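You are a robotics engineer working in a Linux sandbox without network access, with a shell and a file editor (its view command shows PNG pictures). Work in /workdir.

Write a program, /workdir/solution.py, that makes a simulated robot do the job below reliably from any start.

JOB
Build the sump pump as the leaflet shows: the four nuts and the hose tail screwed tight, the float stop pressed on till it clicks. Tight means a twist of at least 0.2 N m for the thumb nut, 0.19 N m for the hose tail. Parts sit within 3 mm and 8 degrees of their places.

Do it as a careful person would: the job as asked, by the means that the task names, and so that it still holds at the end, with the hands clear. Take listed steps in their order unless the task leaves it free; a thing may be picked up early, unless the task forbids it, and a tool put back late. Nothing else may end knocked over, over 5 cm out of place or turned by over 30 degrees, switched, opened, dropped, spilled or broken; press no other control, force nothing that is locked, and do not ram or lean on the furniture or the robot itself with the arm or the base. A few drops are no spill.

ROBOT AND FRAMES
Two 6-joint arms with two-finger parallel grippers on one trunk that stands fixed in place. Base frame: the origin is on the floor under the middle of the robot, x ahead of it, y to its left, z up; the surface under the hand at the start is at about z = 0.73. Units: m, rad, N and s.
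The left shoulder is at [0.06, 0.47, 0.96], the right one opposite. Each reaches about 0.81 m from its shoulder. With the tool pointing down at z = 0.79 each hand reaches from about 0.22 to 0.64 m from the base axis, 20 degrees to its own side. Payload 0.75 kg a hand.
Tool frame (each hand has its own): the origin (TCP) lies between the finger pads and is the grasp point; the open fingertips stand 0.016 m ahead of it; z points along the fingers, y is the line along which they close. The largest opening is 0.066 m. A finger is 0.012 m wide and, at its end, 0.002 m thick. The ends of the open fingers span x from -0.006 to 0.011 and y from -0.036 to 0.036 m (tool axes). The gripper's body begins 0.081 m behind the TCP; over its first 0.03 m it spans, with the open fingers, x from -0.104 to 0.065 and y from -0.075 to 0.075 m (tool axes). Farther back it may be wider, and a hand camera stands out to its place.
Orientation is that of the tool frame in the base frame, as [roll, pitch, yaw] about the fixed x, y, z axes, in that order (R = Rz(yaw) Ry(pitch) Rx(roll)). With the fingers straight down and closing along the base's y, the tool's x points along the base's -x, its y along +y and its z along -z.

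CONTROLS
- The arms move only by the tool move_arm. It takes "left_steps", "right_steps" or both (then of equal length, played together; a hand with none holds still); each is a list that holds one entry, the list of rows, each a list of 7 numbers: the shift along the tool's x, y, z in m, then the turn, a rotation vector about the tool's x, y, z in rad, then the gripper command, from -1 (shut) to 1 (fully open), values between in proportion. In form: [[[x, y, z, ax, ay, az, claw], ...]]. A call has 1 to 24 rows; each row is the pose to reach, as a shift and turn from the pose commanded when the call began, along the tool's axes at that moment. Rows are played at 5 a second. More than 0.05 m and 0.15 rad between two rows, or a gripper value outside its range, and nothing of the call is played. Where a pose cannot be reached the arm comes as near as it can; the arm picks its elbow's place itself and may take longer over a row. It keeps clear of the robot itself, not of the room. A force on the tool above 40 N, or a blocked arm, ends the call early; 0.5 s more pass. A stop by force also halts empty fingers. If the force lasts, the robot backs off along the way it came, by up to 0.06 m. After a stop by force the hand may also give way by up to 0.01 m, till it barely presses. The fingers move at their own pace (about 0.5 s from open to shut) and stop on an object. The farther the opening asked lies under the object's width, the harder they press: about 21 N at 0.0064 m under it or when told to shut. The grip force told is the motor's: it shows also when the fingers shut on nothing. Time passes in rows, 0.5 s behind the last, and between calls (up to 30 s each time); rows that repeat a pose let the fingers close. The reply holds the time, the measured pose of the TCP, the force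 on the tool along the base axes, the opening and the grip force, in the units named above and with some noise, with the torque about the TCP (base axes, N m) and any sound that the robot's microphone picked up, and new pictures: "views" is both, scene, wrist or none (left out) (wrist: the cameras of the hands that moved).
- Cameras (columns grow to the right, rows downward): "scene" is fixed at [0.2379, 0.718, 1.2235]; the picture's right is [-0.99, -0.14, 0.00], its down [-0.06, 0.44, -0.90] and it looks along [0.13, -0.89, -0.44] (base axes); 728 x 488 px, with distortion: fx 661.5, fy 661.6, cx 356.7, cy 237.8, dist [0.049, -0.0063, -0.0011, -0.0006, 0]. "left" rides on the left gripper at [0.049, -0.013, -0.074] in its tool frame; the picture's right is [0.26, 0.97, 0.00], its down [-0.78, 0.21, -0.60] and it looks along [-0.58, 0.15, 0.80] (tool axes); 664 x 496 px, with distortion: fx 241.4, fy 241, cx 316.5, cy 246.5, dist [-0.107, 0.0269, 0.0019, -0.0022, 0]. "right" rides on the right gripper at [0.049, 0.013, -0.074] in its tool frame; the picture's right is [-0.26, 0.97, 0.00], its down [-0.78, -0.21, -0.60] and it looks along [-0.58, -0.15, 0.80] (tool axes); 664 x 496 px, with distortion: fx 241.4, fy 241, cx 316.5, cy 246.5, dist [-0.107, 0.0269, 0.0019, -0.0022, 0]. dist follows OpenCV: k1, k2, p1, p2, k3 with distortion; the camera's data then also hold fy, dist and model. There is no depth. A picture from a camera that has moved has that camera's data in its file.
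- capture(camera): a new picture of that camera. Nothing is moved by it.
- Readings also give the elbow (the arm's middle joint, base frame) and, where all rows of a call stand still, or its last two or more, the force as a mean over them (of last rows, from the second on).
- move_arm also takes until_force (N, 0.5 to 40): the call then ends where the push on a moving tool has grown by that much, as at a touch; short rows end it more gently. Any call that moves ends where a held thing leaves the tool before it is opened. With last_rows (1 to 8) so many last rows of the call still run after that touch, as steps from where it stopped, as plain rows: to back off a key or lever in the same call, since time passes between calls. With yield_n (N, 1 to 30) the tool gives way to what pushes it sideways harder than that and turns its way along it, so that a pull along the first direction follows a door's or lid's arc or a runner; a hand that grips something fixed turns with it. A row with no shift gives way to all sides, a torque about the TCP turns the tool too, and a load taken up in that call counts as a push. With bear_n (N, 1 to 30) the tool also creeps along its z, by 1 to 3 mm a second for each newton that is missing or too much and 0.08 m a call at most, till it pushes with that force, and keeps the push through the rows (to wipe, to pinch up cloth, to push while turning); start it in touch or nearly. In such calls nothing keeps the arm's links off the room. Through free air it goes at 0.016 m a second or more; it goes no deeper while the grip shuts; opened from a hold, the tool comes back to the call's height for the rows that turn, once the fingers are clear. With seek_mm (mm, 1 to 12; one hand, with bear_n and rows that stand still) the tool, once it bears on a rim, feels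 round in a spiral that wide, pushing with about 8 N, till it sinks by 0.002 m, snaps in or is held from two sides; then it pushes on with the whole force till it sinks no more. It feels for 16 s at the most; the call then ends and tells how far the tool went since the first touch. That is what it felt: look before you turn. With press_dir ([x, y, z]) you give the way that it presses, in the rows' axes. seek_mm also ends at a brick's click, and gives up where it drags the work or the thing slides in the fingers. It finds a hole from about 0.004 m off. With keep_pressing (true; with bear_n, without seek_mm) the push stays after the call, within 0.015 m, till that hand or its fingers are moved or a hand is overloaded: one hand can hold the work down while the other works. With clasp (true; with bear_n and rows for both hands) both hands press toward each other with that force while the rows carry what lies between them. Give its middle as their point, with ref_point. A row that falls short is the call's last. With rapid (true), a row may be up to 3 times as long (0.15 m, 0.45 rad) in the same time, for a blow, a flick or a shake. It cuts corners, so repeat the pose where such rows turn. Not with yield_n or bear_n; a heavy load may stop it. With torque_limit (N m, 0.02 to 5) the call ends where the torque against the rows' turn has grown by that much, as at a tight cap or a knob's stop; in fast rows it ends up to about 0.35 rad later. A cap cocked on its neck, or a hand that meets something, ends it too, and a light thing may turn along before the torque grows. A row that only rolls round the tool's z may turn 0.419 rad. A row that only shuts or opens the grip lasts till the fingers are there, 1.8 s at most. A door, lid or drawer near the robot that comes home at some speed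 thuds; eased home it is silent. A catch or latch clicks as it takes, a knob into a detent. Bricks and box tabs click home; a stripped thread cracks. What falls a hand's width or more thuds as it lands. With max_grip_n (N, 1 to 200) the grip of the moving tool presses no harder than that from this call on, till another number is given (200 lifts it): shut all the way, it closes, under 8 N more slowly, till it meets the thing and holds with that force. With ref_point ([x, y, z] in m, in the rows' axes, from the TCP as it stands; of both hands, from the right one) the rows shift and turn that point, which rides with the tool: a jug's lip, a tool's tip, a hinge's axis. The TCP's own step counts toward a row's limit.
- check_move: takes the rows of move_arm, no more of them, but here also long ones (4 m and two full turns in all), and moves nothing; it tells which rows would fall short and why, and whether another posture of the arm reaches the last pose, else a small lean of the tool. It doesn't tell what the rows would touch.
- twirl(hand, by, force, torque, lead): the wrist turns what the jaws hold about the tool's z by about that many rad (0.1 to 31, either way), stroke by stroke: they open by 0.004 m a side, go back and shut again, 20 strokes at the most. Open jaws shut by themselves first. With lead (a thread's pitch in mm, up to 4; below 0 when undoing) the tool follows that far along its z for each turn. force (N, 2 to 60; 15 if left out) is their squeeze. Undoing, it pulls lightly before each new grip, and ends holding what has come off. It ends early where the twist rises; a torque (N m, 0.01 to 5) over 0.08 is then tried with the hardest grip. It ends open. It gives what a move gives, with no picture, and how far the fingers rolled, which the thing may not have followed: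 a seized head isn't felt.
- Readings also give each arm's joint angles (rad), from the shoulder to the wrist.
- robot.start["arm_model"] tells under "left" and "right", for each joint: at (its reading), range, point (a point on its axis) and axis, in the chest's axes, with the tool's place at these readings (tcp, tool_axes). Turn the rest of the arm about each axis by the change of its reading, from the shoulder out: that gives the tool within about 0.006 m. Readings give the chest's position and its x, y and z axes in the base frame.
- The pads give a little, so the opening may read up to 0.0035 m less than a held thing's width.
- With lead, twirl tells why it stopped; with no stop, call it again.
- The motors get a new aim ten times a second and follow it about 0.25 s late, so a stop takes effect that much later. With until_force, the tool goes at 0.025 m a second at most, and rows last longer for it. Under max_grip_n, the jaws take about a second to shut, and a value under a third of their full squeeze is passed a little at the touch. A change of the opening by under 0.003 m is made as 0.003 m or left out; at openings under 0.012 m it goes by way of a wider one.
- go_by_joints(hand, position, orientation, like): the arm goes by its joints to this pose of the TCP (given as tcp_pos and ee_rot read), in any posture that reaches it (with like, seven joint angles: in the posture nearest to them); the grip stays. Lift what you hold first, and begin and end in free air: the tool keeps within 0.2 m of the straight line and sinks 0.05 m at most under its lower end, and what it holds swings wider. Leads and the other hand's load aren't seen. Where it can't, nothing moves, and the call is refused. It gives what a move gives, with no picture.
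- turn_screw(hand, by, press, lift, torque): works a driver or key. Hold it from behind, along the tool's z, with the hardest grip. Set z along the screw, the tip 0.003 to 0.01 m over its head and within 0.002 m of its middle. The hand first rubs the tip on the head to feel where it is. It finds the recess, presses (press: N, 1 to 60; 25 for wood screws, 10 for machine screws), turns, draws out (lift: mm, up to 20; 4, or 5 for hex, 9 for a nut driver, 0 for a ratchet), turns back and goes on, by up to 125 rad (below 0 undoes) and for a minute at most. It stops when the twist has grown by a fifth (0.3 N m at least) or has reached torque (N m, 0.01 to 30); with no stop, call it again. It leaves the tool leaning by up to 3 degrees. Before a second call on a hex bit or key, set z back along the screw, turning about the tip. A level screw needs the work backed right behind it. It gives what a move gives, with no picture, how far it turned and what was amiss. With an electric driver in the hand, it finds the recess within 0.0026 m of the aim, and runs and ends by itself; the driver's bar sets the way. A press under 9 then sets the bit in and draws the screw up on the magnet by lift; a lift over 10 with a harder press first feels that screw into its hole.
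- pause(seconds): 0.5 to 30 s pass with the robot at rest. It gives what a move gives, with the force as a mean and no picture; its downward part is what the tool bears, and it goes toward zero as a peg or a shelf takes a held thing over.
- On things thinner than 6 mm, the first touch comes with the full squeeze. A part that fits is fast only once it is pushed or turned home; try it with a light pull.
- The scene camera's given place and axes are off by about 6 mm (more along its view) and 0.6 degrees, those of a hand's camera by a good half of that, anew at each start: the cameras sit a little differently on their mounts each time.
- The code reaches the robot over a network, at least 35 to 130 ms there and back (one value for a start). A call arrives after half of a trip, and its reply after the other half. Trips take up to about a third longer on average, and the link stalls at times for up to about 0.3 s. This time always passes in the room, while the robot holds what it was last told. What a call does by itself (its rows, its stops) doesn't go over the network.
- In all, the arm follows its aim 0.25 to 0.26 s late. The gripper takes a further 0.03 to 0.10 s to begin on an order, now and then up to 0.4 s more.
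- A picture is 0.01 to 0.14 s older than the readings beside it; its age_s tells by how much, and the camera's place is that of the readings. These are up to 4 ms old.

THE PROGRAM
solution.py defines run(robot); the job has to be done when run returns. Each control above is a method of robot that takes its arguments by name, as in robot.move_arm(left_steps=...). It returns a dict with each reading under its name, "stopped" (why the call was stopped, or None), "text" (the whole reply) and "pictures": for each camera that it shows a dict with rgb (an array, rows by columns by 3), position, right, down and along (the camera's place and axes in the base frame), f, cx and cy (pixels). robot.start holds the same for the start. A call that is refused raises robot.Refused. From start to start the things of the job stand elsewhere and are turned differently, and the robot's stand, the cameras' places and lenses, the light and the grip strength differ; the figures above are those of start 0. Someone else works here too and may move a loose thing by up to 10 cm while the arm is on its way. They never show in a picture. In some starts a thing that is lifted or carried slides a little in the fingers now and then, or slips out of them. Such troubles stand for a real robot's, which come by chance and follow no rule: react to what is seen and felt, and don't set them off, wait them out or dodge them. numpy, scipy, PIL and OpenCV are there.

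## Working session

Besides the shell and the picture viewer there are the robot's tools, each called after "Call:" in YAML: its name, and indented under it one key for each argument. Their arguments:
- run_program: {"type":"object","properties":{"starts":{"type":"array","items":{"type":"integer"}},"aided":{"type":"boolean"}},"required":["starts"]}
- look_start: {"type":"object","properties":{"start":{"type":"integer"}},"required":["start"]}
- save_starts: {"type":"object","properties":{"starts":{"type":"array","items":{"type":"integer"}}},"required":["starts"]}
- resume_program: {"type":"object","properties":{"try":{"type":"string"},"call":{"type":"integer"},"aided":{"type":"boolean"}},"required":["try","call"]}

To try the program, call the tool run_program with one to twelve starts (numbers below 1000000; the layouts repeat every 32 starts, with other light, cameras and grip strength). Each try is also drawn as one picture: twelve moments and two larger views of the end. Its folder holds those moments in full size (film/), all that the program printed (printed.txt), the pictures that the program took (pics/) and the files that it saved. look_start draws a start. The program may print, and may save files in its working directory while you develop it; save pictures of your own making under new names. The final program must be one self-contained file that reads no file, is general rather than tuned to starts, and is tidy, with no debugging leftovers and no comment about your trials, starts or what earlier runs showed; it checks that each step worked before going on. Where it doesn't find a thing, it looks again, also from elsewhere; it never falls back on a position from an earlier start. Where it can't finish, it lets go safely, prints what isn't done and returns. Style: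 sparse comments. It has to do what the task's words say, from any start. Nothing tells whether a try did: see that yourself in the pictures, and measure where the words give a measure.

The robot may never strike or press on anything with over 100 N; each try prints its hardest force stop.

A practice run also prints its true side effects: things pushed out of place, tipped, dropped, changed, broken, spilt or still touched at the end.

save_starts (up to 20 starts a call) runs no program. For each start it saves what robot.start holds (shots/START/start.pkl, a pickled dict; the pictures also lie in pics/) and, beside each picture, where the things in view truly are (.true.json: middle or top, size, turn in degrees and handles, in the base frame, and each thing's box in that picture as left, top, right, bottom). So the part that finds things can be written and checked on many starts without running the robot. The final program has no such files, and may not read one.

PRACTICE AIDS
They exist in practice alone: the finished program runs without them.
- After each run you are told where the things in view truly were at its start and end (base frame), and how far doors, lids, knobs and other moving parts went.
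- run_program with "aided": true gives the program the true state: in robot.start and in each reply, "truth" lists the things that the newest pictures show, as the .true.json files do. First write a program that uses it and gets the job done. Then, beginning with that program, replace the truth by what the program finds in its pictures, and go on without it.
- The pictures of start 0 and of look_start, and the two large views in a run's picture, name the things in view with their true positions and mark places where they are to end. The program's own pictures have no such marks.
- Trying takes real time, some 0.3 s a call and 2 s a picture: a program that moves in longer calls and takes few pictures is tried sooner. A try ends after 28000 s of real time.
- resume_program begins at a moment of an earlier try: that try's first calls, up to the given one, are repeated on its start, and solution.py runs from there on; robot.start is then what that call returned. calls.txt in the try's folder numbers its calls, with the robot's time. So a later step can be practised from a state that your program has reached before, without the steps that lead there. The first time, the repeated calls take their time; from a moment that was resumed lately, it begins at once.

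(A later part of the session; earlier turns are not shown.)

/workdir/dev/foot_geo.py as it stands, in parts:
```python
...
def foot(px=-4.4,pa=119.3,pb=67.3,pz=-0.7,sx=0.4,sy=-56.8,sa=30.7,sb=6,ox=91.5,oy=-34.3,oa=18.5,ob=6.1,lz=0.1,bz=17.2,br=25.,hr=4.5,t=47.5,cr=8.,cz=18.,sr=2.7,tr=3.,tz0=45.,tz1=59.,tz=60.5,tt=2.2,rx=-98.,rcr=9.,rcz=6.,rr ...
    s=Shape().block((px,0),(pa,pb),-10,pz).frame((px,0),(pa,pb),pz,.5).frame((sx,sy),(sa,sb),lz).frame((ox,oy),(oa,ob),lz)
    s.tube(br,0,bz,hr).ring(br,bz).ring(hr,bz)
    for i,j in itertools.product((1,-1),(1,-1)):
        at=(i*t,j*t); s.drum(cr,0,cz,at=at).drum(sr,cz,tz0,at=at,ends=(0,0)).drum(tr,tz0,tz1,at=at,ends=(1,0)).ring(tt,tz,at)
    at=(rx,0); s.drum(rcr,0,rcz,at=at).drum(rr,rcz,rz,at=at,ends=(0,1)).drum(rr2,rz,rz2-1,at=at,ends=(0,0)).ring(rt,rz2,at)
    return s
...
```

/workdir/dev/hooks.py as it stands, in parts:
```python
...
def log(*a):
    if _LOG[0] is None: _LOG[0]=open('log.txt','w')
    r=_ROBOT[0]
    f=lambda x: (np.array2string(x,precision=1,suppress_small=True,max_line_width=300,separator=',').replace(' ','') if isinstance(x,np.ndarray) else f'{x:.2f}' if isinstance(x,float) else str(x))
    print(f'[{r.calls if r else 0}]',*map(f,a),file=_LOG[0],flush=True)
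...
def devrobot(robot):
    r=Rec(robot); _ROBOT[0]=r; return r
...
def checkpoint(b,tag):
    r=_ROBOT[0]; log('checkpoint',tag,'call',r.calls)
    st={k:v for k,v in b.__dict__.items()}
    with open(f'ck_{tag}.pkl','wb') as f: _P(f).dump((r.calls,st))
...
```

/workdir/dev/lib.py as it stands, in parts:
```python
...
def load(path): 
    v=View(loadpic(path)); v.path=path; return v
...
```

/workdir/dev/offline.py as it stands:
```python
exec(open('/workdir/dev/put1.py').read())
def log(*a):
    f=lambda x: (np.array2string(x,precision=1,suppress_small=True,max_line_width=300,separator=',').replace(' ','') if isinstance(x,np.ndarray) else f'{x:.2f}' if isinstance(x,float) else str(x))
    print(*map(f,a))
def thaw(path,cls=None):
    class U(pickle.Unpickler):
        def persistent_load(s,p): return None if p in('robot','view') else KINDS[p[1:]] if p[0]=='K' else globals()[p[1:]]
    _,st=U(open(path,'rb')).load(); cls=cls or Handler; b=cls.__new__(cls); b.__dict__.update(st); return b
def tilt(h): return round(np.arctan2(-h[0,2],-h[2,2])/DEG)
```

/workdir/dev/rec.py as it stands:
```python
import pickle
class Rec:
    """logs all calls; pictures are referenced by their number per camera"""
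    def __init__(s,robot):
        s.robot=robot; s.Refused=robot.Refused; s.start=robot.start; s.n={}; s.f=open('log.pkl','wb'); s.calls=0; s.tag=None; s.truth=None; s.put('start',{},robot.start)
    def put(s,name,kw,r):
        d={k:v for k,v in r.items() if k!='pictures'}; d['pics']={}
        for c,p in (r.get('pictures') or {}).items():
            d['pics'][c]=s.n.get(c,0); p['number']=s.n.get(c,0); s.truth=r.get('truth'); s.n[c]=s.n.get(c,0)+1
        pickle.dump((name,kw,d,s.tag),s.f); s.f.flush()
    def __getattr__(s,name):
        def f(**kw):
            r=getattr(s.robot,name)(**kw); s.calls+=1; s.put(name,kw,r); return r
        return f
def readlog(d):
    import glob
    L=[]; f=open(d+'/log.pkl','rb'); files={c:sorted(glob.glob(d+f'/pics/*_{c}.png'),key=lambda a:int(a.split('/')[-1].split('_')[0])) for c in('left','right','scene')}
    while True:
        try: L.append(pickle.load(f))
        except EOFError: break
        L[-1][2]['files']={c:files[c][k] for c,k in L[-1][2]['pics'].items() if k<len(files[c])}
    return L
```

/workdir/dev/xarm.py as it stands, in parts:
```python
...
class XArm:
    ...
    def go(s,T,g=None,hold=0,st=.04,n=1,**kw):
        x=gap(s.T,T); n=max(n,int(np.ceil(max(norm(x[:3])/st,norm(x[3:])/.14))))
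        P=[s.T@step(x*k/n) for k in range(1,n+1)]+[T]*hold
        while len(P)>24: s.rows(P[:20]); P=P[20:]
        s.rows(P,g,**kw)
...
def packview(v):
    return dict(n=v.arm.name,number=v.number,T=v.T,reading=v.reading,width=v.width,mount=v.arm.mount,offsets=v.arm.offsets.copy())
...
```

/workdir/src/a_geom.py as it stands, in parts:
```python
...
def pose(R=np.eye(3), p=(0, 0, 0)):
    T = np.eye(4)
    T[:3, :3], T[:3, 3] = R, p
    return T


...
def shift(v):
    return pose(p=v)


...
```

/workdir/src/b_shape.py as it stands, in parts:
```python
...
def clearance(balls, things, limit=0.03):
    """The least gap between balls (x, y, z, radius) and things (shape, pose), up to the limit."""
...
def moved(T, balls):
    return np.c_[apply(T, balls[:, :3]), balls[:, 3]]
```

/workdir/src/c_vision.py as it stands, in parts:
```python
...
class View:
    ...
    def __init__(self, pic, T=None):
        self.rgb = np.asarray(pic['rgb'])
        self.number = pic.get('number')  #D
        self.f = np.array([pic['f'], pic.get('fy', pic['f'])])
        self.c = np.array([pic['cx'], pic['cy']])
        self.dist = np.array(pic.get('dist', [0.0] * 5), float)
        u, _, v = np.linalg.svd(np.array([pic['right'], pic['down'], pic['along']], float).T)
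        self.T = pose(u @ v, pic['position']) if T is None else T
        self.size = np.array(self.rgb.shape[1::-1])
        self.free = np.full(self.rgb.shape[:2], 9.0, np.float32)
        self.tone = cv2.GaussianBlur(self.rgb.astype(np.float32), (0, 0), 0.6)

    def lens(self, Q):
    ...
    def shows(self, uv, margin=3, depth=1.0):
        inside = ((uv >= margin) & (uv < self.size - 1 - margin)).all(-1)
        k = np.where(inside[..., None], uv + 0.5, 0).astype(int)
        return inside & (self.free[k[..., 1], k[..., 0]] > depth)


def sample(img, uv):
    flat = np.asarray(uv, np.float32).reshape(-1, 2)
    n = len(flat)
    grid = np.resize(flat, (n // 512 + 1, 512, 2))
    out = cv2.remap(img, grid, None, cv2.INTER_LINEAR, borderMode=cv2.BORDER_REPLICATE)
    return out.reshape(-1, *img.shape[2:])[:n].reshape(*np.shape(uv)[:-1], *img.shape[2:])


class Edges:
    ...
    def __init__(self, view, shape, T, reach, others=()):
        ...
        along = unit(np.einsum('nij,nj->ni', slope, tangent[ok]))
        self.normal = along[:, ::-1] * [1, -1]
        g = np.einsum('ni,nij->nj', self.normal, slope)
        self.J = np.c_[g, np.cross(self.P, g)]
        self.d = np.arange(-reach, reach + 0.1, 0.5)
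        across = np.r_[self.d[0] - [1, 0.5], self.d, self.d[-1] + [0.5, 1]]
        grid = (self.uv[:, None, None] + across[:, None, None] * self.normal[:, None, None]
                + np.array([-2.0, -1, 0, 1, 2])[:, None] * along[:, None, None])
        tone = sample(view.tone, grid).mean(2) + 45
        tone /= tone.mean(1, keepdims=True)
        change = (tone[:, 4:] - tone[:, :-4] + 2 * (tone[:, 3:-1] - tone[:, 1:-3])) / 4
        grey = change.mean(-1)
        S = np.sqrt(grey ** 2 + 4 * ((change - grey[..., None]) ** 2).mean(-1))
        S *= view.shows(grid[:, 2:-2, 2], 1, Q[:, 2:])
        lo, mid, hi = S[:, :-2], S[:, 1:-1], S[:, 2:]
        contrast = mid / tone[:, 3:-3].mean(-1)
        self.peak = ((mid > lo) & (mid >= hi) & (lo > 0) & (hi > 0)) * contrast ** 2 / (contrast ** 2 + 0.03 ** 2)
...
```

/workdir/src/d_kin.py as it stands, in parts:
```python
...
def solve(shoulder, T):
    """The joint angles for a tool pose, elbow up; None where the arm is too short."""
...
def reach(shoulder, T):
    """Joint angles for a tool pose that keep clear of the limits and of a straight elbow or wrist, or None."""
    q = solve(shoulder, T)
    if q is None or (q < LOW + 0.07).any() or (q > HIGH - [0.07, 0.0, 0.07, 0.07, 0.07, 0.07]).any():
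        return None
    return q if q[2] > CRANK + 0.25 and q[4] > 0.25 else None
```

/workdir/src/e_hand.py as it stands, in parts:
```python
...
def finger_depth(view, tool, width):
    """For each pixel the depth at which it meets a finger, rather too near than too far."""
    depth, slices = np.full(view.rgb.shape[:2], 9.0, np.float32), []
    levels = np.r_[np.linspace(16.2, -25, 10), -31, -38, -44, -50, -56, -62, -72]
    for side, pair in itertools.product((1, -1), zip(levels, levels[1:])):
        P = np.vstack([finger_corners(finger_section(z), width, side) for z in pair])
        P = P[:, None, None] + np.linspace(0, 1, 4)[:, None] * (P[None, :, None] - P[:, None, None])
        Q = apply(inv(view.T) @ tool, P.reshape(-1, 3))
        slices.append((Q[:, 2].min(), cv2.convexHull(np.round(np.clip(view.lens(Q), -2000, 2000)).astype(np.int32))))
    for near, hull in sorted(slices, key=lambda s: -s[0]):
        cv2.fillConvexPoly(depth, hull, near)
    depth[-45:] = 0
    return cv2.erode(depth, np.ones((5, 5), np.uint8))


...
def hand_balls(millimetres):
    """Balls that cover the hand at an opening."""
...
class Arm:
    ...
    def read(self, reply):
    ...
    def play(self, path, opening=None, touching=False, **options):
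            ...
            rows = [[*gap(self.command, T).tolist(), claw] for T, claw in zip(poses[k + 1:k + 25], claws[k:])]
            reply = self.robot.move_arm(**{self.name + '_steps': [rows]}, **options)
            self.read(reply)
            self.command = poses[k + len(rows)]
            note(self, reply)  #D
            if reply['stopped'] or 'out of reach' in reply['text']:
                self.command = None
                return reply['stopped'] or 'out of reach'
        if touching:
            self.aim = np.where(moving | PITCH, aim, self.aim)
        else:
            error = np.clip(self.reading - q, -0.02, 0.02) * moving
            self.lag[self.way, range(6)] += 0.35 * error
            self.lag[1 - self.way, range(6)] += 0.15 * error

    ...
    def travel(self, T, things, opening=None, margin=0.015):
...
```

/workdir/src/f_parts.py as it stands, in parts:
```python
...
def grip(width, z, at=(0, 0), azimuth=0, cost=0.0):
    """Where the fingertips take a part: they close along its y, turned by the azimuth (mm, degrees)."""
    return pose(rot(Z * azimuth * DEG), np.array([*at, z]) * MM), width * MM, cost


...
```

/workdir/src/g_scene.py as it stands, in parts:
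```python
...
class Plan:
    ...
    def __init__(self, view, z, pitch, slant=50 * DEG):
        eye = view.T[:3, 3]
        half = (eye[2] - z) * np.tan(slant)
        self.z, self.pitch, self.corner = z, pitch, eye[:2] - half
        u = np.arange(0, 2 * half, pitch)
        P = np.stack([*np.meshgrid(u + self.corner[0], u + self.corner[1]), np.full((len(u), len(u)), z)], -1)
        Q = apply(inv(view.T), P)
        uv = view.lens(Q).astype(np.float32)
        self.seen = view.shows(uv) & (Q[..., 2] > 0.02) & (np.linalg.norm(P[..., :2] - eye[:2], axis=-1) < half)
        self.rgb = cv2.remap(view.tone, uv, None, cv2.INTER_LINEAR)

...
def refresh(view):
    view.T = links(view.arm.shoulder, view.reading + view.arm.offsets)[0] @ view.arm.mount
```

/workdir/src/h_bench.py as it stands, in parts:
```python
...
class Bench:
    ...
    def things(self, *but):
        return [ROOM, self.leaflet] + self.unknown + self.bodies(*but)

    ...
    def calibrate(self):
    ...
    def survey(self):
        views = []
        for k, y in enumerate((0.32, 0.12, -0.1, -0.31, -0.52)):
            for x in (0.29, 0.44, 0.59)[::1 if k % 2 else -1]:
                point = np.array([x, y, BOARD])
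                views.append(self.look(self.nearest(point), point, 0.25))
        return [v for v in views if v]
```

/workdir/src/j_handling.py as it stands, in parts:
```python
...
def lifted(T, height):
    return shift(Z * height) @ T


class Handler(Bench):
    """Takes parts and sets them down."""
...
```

View /tmp/m.png

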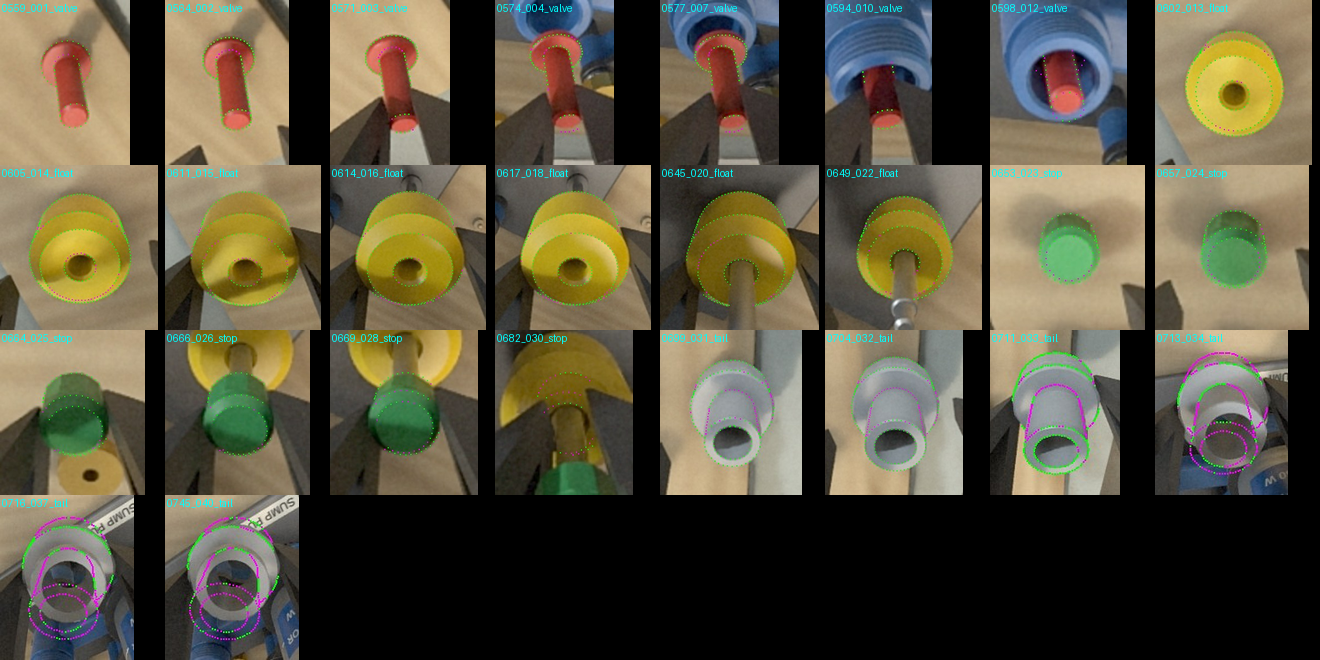

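```bash
cd /workdir; export OMP_NUM_THREADS=1 OPENBLAS_NUM_THREADS=1; cat tools_truth.py | head -30; cat > /tmp/t.py <<'E'
exec(open('/workdir/dev/offline.py').read())
import json
def truth(s):
    out=[]
    for f in glob.glob(f'/workdir/shots/{s}/pics/*.true.json'):
        d=json.load(open(f)); d=d if isinstance(d,list) else d['things']
        for t in d:
            if not any(t['name']==u['name'] and t['centre']==u['centre'] for u in out): out.append(t)
    return out
th=[(CASING.shape,shift(Z*.0172)),(FOOT.shape,np.eye(4)),(MOTOR.shape,shift(Z*.042))]
AZ=np.arange(0,360,5); TL=(0,12,24,36,48,60)
def table(at,z,w,zt):
    ok={}
    for tl in TL:
        tools=[shift(np.array([*at,z])*MM)@pose(rot(Z*az*DEG))@grip(w,zt)[0]@pose(rot(Y*tl*DEG)@DOWN)@shift(-TIP) for az in AZ]
        ok[tl]=[(t if clearance(moved(t,hand_balls(int(w+7))),th)>.003 else None) for t in tools]
    return ok
tabs=[table(at,50,25.5,8) for at in STUDS]+[table(OUTLET,52,41,8),table(ROD,82,17.8,6)]
for s in range(32):
    t=[t for t in truth(s) if t['name']=='pump foot']
    if not t: print(s,'no foot'); continue
    t=t[0]; R=rot(Z*t['yaw']*DEG); F=pose(R,np.array([*t['centre'][:2],PLATE])+R@[.005,0,0])
    row=[]
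    for tab in tabs:
        best=(0,0,'')
        for n,sh in SH.items():
            for tl in TL:
                qs=[None if T is None else reach(sh,F@T) for T in tab[tl]]
                run=m=0
                for k in range(2*len(AZ)):
                    q,p=qs[k%len(AZ)],qs[(k-1)%len(AZ)]
                    run=0 if q is None else run+1 if p is not None and abs(q-p).max()<.5 else 1
                    m=max(m,min(run,25))
                m=(m-1)*5
                if min(m,70)-tl*.3>min(best[0],70)-best[1]*.3 and m>0: best=(m,tl,n[0])
        row.append(f'{best[0]:3d}/{best[1]:2d}{best[2]:1s}')
    print(s,np.round(F[:2,3],3),int(t['yaw']),*row)
E
python3 /tmp/t.py
```

```text
import json,glob,sys
def truth(s):
    d={}
    for c in ('scene','right','left'):
        for t in json.load(open(f'shots/{s}/pics/000_{c}.true.json'))['things']:
            d[(t['name'],tuple(t['centre']))]=t
    return list(d.values())
if __name__=='__main__':
  for s in sys.argv[1:]:
    print('--',s)
    for t in truth(s): print('  ',t['name'],t['centre'],t['size'],t['yaw'],t['tilt'],{k:v for k,v in t.items() if k not in('name','centre','size','yaw','tilt','box')})
0 [ 0.43 -0.16] -89  70/ 0r  70/ 0r  70/ 0r  80/24r 120/ 0r 120/ 0r
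1 [ 0.4  -0.04] -90  70/ 0r  70/24l  70/ 0r  80/24r 120/ 0r 120/ 0l
2 [ 0.46 -0.08] -90  70/ 0r  20/24l  70/ 0r  75/24r 120/ 0r  75/24l
3 [ 0.4 -0.2] -1  70/ 0r  70/ 0r  75/24r  70/ 0r 120/ 0r 120/ 0r
4 [0.45 0.02] -90  65/36r  70/24l  75/24l  80/24r 120/ 0r 120/ 0l
5 [ 0.45 -0.18] -90  70/ 0r  70/ 0r  70/ 0r  85/24r 120/ 0r 120/ 0r
6 [ 0.45 -0.05] -91  70/ 0r  45/24l  70/ 0r  75/24r 120/ 0r 120/ 0l
7 [ 0.4  -0.13] -90  70/ 0r  70/ 0r  70/ 0r  75/24r 120/ 0r 120/ 0r
8 [ 0.36 -0.01] -175  70/ 0l  70/ 0r  70/ 0l  70/ 0r 120/ 0l  70/36l
9 [ 0.45 -0.13] -90  70/ 0r  70/ 0r  70/ 0r  80/24r 120/ 0r 120/ 0r
10 [ 0.45 -0.07] -86  70/ 0r  40/24l  70/ 0r  75/24r 120/ 0r 120/ 0l
11 [ 0.36 -0.02] 70  70/ 0r  70/ 0l  70/ 0r  70/ 0l 120/ 0l 120/ 0r
12 [0.49 0.  ] -91  55/36r  40/24l  75/24l  75/24r 120/ 0r 120/ 0l
13 [ 0.51 -0.15] 82  70/ 0r  75/24r  70/ 0r   0/ 0   60/12r 120/ 0r
14 [ 0.48 -0.1 ] -87  70/ 0r   0/ 0   70/ 0r  80/24r 120/ 0r  65/36r
15 [ 0.45 -0.08] -90  70/ 0r  25/24l  70/ 0r  75/24r 120/ 0r  70/12l
16 [0.41 0.  ] 64  70/12l  70/ 0l  70/ 0r  60/48l 120/ 0l 120/ 0r
17 [ 0.41 -0.11] 80  70/ 0r  85/24r  70/ 0r  70/ 0r 120/ 0r 120/ 0r
18 [ 0.4  -0.08] -90  70/ 0r  70/ 0r  70/ 0r  80/24r 120/ 0r 120/ 0l
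19 [ 0.39 -0.1 ] 97  70/ 0r  80/24r  70/ 0r  70/ 0r 120/ 0l 120/ 0r
20 [0.44 0.01] 154  70/ 0l  70/ 0r  55/48l  75/12l 120/ 0l  60/36r
21 [ 0.45 -0.09] -91  70/ 0r  15/24l  70/ 0r  75/24r 120/ 0r  70/24l
22 [ 0.4  -0.07] -90  70/ 0r  70/ 0r  70/ 0r  80/24r 120/ 0r 120/ 0l
23 [ 0.47 -0.1 ] 10  40/36l  70/ 0r  90/24r  70/ 0r  40/12r 120/ 0r
24 [0.49 0.03] -91  50/36r  55/24l  75/24l  80/24r 120/ 0r 120/ 0l
25 [ 0.45 -0.13] -90  70/ 0r  70/ 0r  70/ 0r  80/24r 120/ 0r 120/ 0r
26 [0.43 0.01] -93  75/24r  70/ 0l  75/24l  85/24r 120/ 0r 120/ 0l
27 [0.38 0.04] -175  70/ 0l  70/ 0r  70/ 0l  90/24l 120/ 0l  70/12l
28 [ 0.38 -0.14] 123  70/ 0r  90/12r  70/ 0r  70/ 0r 120/ 0r 120/ 0r
29 [ 0.4 -0.1] -90  70/ 0r  70/ 0r  70/ 0r  75/24r 120/ 0r 120/ 0l
30 [ 0.4  -0.12] -91  70/ 0r  70/ 0r  70/ 0r  75/24r 120/ 0r 120/ 0r
31 [ 0.49 -0.09] -89  70/ 0r   0/ 0   70/ 0r  80/24r 120/ 0r  60/36l
```

```bash
cd /workdir; export OMP_NUM_THREADS=1 OPENBLAS_NUM_THREADS=1; cat > /tmp/t.py <<'E'
exec(open('/workdir/dev/offline.py').read())
sys.path.insert(0,'/workdir'); from tools_truth import truth
th=[(CASING.shape,shift(Z*.0172)),(FOOT.shape,np.eye(4)),(MOTOR.shape,shift(Z*.042))]
AZ=np.arange(0,360,5); LE=[(0,0)]+[(b,d) for b in (5,10,15,20,25) for d in range(0,360,20)]
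def table(at,z,w,zt):
    ok={}
    for b,d in LE:
        L=rot(rot(Z*d*DEG)@Y*b*DEG)
        tools=[pose(L@rot(Z*az*DEG)@DOWN,np.array([*at,z+zt])*MM)@shift(-TIP*(0.5,1,1)) for az in AZ]
        ok[b,d]=[(t if clearance(moved(t,hand_balls(int(w+7))),th)>.002 else None) for t in tools]
    return ok
tabs=[table(at,50,25.5,8) for at in STUDS]+[table(OUTLET,52,41,8)]
for s in range(32):
    t=[t for t in truth(s) if t['name']=='pump foot'][0]; R=rot(Z*t['yaw']*DEG); F=pose(R,np.array([*t['centre'][:2],PLATE])+R@[.005,0,0])
    row=[]
    for tab in tabs:
        best=(0,0,'')
        for key in LE:
            tl=key[0]
            if 70-tl*1.5<min(best[0],70)-best[1]*1.5: break
            for n,sh in SH.items():
                if all(T is None for T in tab[key]) or solve(sh,F@[T for T in tab[key] if T is not None][0]) is None: continue
                qs=[None if T is None else reach(sh,F@T) for T in tab[key]]
                run=m=0
                for k in range(2*len(AZ)):
                    q,p=qs[k%len(AZ)],qs[(k-1)%len(AZ)]
                    run=0 if q is None else run+1 if p is not None and abs(q-p).max()<.5 else 1
                    m=max(m,min(run,25))
                m=(m-1)*5
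                if min(m,70)-tl*1.5>min(best[0],70)-best[1]*1.5 or (best[0]<=0<m): best=(m,tl,n[0])
        row.append(f'{best[0]:3d}/{best[1]:2d}{best[2]:1s}')
    if any(r[4:6]!=' 0' for r in row) or s<2: print(s,np.round(F[:2,3],3),int(t['yaw']),*row)
E
time python3 /tmp/t.py; python3 - <<'E'
import sys; sys.path.insert(0,'/workdir')
from tools_truth import truth
for s in range(32):
    print(s,[(t['name'].split()[-1],t['tilt'],round(t['centre'][2]*1000)) for t in truth(s) if t['tilt']>3 and 'leaflet' not in t['name']],len(truth(s)))
E
```

```text
0 [ 0.43 -0.16] -89  80/ 0r  80/ 0r  80/ 0r  75/ 5r 120/ 0r
1 [ 0.4  -0.04] -90  80/ 0r  95/ 5l  80/ 0r  75/ 5r 120/ 0r
2 [ 0.46 -0.08] -90  80/ 0r 100/20l  80/ 0r  75/ 5r 120/ 0r
3 [ 0.4 -0.2] -1  80/ 0r  80/ 0r  70/ 5r  80/ 0r 120/ 0r
4 [0.45 0.02] -90  80/10r 100/ 5l  70/ 5l  75/ 5r 120/ 0r
5 [ 0.45 -0.18] -90  80/ 0r  80/ 0r  80/ 0r  75/ 5r 120/ 0r
6 [ 0.45 -0.05] -91  80/ 0r 120/15l  80/ 0r  75/ 5r 120/ 0r
7 [ 0.4  -0.13] -90  80/ 0r  80/ 0r  80/ 0r  75/ 5r 120/ 0r
9 [ 0.45 -0.13] -90  80/ 0r  80/ 0r  80/ 0r  75/ 5r 120/ 0r
10 [ 0.45 -0.07] -86  80/ 0r  90/20l  80/ 0r  75/ 5r 120/ 0r
12 [0.49 0.  ] -91  90/15r 120/15l  70/ 5l  75/ 5r 120/ 0r
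13 [ 0.51 -0.15] 82  80/ 0r  70/ 5r  80/ 0r  55/ 5r 120/ 5r
14 [ 0.48 -0.1 ] -87  80/ 0r  65/25r  80/ 0r  75/ 5r 120/ 0r
15 [ 0.45 -0.08] -90  80/ 0r 100/20l  80/ 0r  75/ 5r 120/ 0r
16 [0.41 0.  ] 64  75/ 5l  80/ 0l  80/ 0r  85/ 5l 120/ 0l
17 [ 0.41 -0.11] 80  80/ 0r  70/ 5r  80/ 0r  80/ 0r 120/ 0r
18 [ 0.4  -0.08] -90  80/ 0r  80/ 0r  80/ 0r  75/ 5r 120/ 0r
19 [ 0.39 -0.1 ] 97  80/ 0r  70/ 5r  80/ 0r  80/ 0r 120/ 0l
20 [0.44 0.01] 154  80/ 0l  80/ 0r  95/10l  75/ 5l 120/ 0l
21 [ 0.45 -0.09] -91  80/ 0r  60/ 5r  80/ 0r  75/ 5r 120/ 0r
22 [ 0.4  -0.07] -90  80/ 0r  80/ 0r  80/ 0r  75/ 5r 120/ 0r
23 [ 0.47 -0.1 ] 10  55/ 5r  80/ 0r  70/ 5r  80/ 0r  80/10r
24 [0.49 0.03] -91 100/20r  90/10l  70/ 5l  75/ 5r 120/ 0r
25 [ 0.45 -0.13] -90  80/ 0r  80/ 0r  80/ 0r  75/ 5r 120/ 0r
26 [0.43 0.01] -93  95/ 5r  80/ 0l  70/ 5l  75/ 5r 120/ 0r
27 [0.38 0.04] -175  80/ 0l  80/ 0r  80/ 0l  75/ 5l 120/ 0l
29 [ 0.4 -0.1] -90  80/ 0r  80/ 0r  80/ 0r  75/ 5r 120/ 0r
30 [ 0.4  -0.12] -91  80/ 0r  80/ 0r  80/ 0r  75/ 5r 120/ 0r
31 [ 0.49 -0.09] -89  80/ 0r  25/20r  80/ 0r  75/ 5r 120/ 0r
0 [] 16
1 [('nut', 26, 739), ('nut', 90, 743)] 16
2 [('screen', 20, 748), ('valve', 99, 737), ('nut', 29, 739)] 16
3 [] 16
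4 [('valve', 99, 737), ('float', 90, 751)] 16
5 [('float', 90, 751)] 16
6 [] 16
7 [] 16
8 [('valve', 99, 737)] 16
9 [] 16
10 [('motor', 7, 778)] 16
11 [('nut', 50, 741), ('nut', 90, 743)] 16
12 [] 16
13 [('screen', 18, 747)] 16
14 [('casing', 12, 763), ('nut', 90, 743)] 16
15 [('impeller', 23, 759), ('motor', 9, 779)] 16
16 [] 16
17 [] 16
18 [('valve', 99, 737), ('nut', 56, 742)] 16
19 [('nut', 90, 743)] 16
20 [('float', 26, 753)] 16
21 [] 16
22 [] 16
23 [('float', 26, 753), ('nut', 90, 743)] 16
24 [('bush', 90, 738)] 16
25 [] 16
26 [] 16
27 [('motor', 9, 780), ('nut', 34, 739), ('nut', 90, 743)] 16
28 [] 16
29 [('valve', 99, 737), ('nut', 29, 739), ('nut', 34, 739)] 16
30 [('valve', 99, 737)] 16
31 [] 16
real	0m21.117s
user	0m20.163s
sys	0m0.141s
```

```bash
cd /workdir; cat dev/collect2.py; python3 - <<'E'
s=open('src/c_vision.py').read()
s=s.replace("""        self.rgb = np.asarray(pic['rgb'])
""","""        self.tone = cv2.GaussianBlur(np.asarray(pic['rgb']).astype(np.uint16) * 64, (0, 0), 0.6)
        self.rgb = np.asarray(pic['rgb'])  #D
""")
s=s.replace("""        self.size = np.array(self.rgb.shape[1::-1])
        self.free = np.full(self.rgb.shape[:2], 9.0, np.float32)
        self.tone = cv2.GaussianBlur(self.rgb.astype(np.float32), (0, 0), 0.6)
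""","""        self.size = np.array(self.tone.shape[1::-1])
        self.free = np.full(self.tone.shape[:2], 9.0, np.float16)
""")
s=s.replace("""def sample(img, uv):
    flat = np.asarray(uv, np.float32).reshape(-1, 2)
    n = len(flat)
    grid = np.resize(flat, (n // 512 + 1, 512, 2))
    out = cv2.remap(img, grid, None, cv2.INTER_LINEAR, borderMode=cv2.BORDER_REPLICATE)
    return out.reshape(-1, *img.shape[2:])[:n].reshape(*np.shape(uv)[:-1], *img.shape[2:])

""","")
s=s.replace("""self.free[k[..., 1], k[..., 0]] > depth)

""","""self.free[k[..., 1], k[..., 0]] > depth)

    def colours(self, uv):
        flat = np.asarray(uv, np.float32).reshape(-1, 2)
        grid = np.resize(flat, (len(flat) // 512 + 1, 512, 2))
        out = cv2.remap(self.tone, grid, None, cv2.INTER_LINEAR, borderMode=cv2.BORDER_REPLICATE)
        return out.reshape(-1, 3)[:len(flat)].reshape(*np.shape(uv)[:-1], 3) / np.float32(64)
""")
s=s.replace("sample(view.tone, grid)","view.colours(grid)")
open('src/c_vision.py','w').write(s)
s=open('src/e_hand.py').read()
s=s.replace("np.full(view.rgb.shape[:2], 9.0, np.float32)","np.full(view.free.shape, 9.0, np.float32)").replace("return cv2.erode(depth, np.ones((5, 5), np.uint8))","return cv2.erode(depth, np.ones((5, 5), np.uint8)).astype(np.float16)")
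s=s.replace("""        if touching:
            self.aim = np.where""","""        trace(self, order, q, moving, touching)  #D
        if touching:
            self.aim = np.where""")
open('src/e_hand.py','w').write(s)
s=open('src/g_scene.py').read()
s=s.replace("cv2.remap(view.tone, uv, None, cv2.INTER_LINEAR)","view.colours(uv)")
open('src/g_scene.py','w').write(s)
E
cat >> dev/hooks.py <<'E'
TRACE=[]
def trace(arm,order,q,moving,touching): TRACE.append((arm.name,order.copy(),q.copy(),arm.reading.copy(),moving.copy(),arm.way.copy(),touching))
E
sed -n '/def colours/,/^class Edges/p' src/c_vision.py; free -m
```

```text
exec(open('/workdir/dev/xarm.py').read())
def run(robot):
    robot=devrobot(robot); b=Bench(robot)
    things=pickle.load(open('/workdir/runs/014_start0/data.pkl','rb'))['things']
    things+=[dict(name='hose tail',centre=[.303,-.187,.766],size=[.044,.044,.048],foot_top_z=[.742,.79]),dict(name='stop',centre=[.336,-.413,.75],size=[.016]*3,foot_top_z=[.742,.76])]
    b.calibrate(); C=[]; tall=[]
    for t in things:
        r=min(max(t['size'][:2])/2*1e3,130); tall.append((Shape().tube(r+3,0,t['foot_top_z'][1]*1e3+3),shift([*t['centre'][:2],0])))
    tall[0]=(FOOT,b.foot)
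    b.unknown=[(Shape().block((450,0),(400,900),0,745).block((0,0),(190,900),0,835).tube(90,0,1000,at=(60,470)).tube(90,0,1000,at=(60,-470)),np.eye(4)),b.unknown[1]]+tall
    seen=set()
    for t in sorted(things,key=lambda t:t['centre'][1]):
        if t['name'] in seen: continue
        seen.add(t['name'])
        p=np.array(t['centre']); arm=b.nearest(p); out=unit((p-arm.shoulder)*(1,1,0))
        if t['name']=='pump foot': p=b.foot[:3,3]+[0,0,.02]
        for az,el in ((0,0),(0,.6),(0,1.5),(1.2,.9),(-1.2,.9)):
            along=unit(rot(Z*az)@out*el-Z)
            for d in (.09,.11,.13,.15,.18,.22):
                try: v=b.look(arm,p,d+(.03 if max(t['size'])>.1 else 0),along,margin=.015)
                except Trouble as e: log(e); v=None
                if v: C.append((t,v)); log(t['name'],az,el,d); break
    pickle.dump(dict(things=things,foot=b.foot,close=[(t,packview(v)) for t,v in C]),open('data.pkl','wb'))
    def colours(self, uv):
        flat = np.asarray(uv, np.float32).reshape(-1, 2)
        grid = np.resize(flat, (len(flat) // 512 + 1, 512, 2))
        out = cv2.remap(self.tone, grid, None, cv2.INTER_LINEAR, borderMode=cv2.BORDER_REPLICATE)
        return out.reshape(-1, 3)[:len(flat)].reshape(*np.shape(uv)[:-1], 3) / np.float32(64)


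class Edges:
               total        used        free      shared  buff/cache   available
Mem:            3984         287        3735          13         171        3697
Swap:              0           0           0
```

```bash
cd /workdir; cat > dev/collect3.py <<'E'
exec(open('/workdir/dev/xarm.py').read())
def run(robot):
    robot=devrobot(robot); b=Handler(robot); t0=time.time(); c0=time.process_time()
    truth={}; pic=Arm.picture; V=[]
    def picture(arm):
        v=pic(arm); V.append(v)
        for t in robot.truth or []: truth[t['name'],tuple(t['centre'])]=t
        return v
    Arm.picture=picture
    b.calibrate(); n=len(V); log('calibrated',time.time()-t0,time.process_time()-c0,b.arms[0].reply['t']); views=b.survey(); log('surveyed',time.time()-t0,time.process_time()-c0,b.arms[0].reply['t'])
    for v in V: refresh(v)
    pickle.dump(dict(things=list(truth.values()),foot=b.foot.T,views=[packview(v) for v in views],early=[packview(v) for v in V[:n]]),open('data.pkl','wb')); checkpoint(b,'survey')
    rng=np.random.default_rng()
    for arm in b.arms:
        while True:
            T=pose(rot(Z*rng.uniform(-1,1))@rot(Y*rng.choice([0,0,-.3]))@DOWN,(rng.uniform(.35,.5),rng.uniform(-.15,.15)+np.sign(arm.shoulder[1])*.15,.9))
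            if reach(arm.shoulder,T) is not None and reach(arm.shoulder,lifted(T,.03)) is not None: break
        b.use(arm).travel(lifted(T,.03),b.things()); TRACE.append('descent')
        for k in range(1,11):
            arm.go(lifted(T,.03-.003*k),pace=.002); log('  d',arm.name,(arm.T-lifted(T,.03-.003*k))[:3,3]/MM)
    pickle.dump(TRACE,open('trace.pkl','wb'))
E
echo "exec(open('/workdir/dev/collect3.py').read())" > solution.py; (for i in $(seq 1 60); do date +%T; free -m | sed -n 2p; uptime; sleep 20; done > /tmp/mon.txt 2>&1 &)
```

```text
(no output)
```

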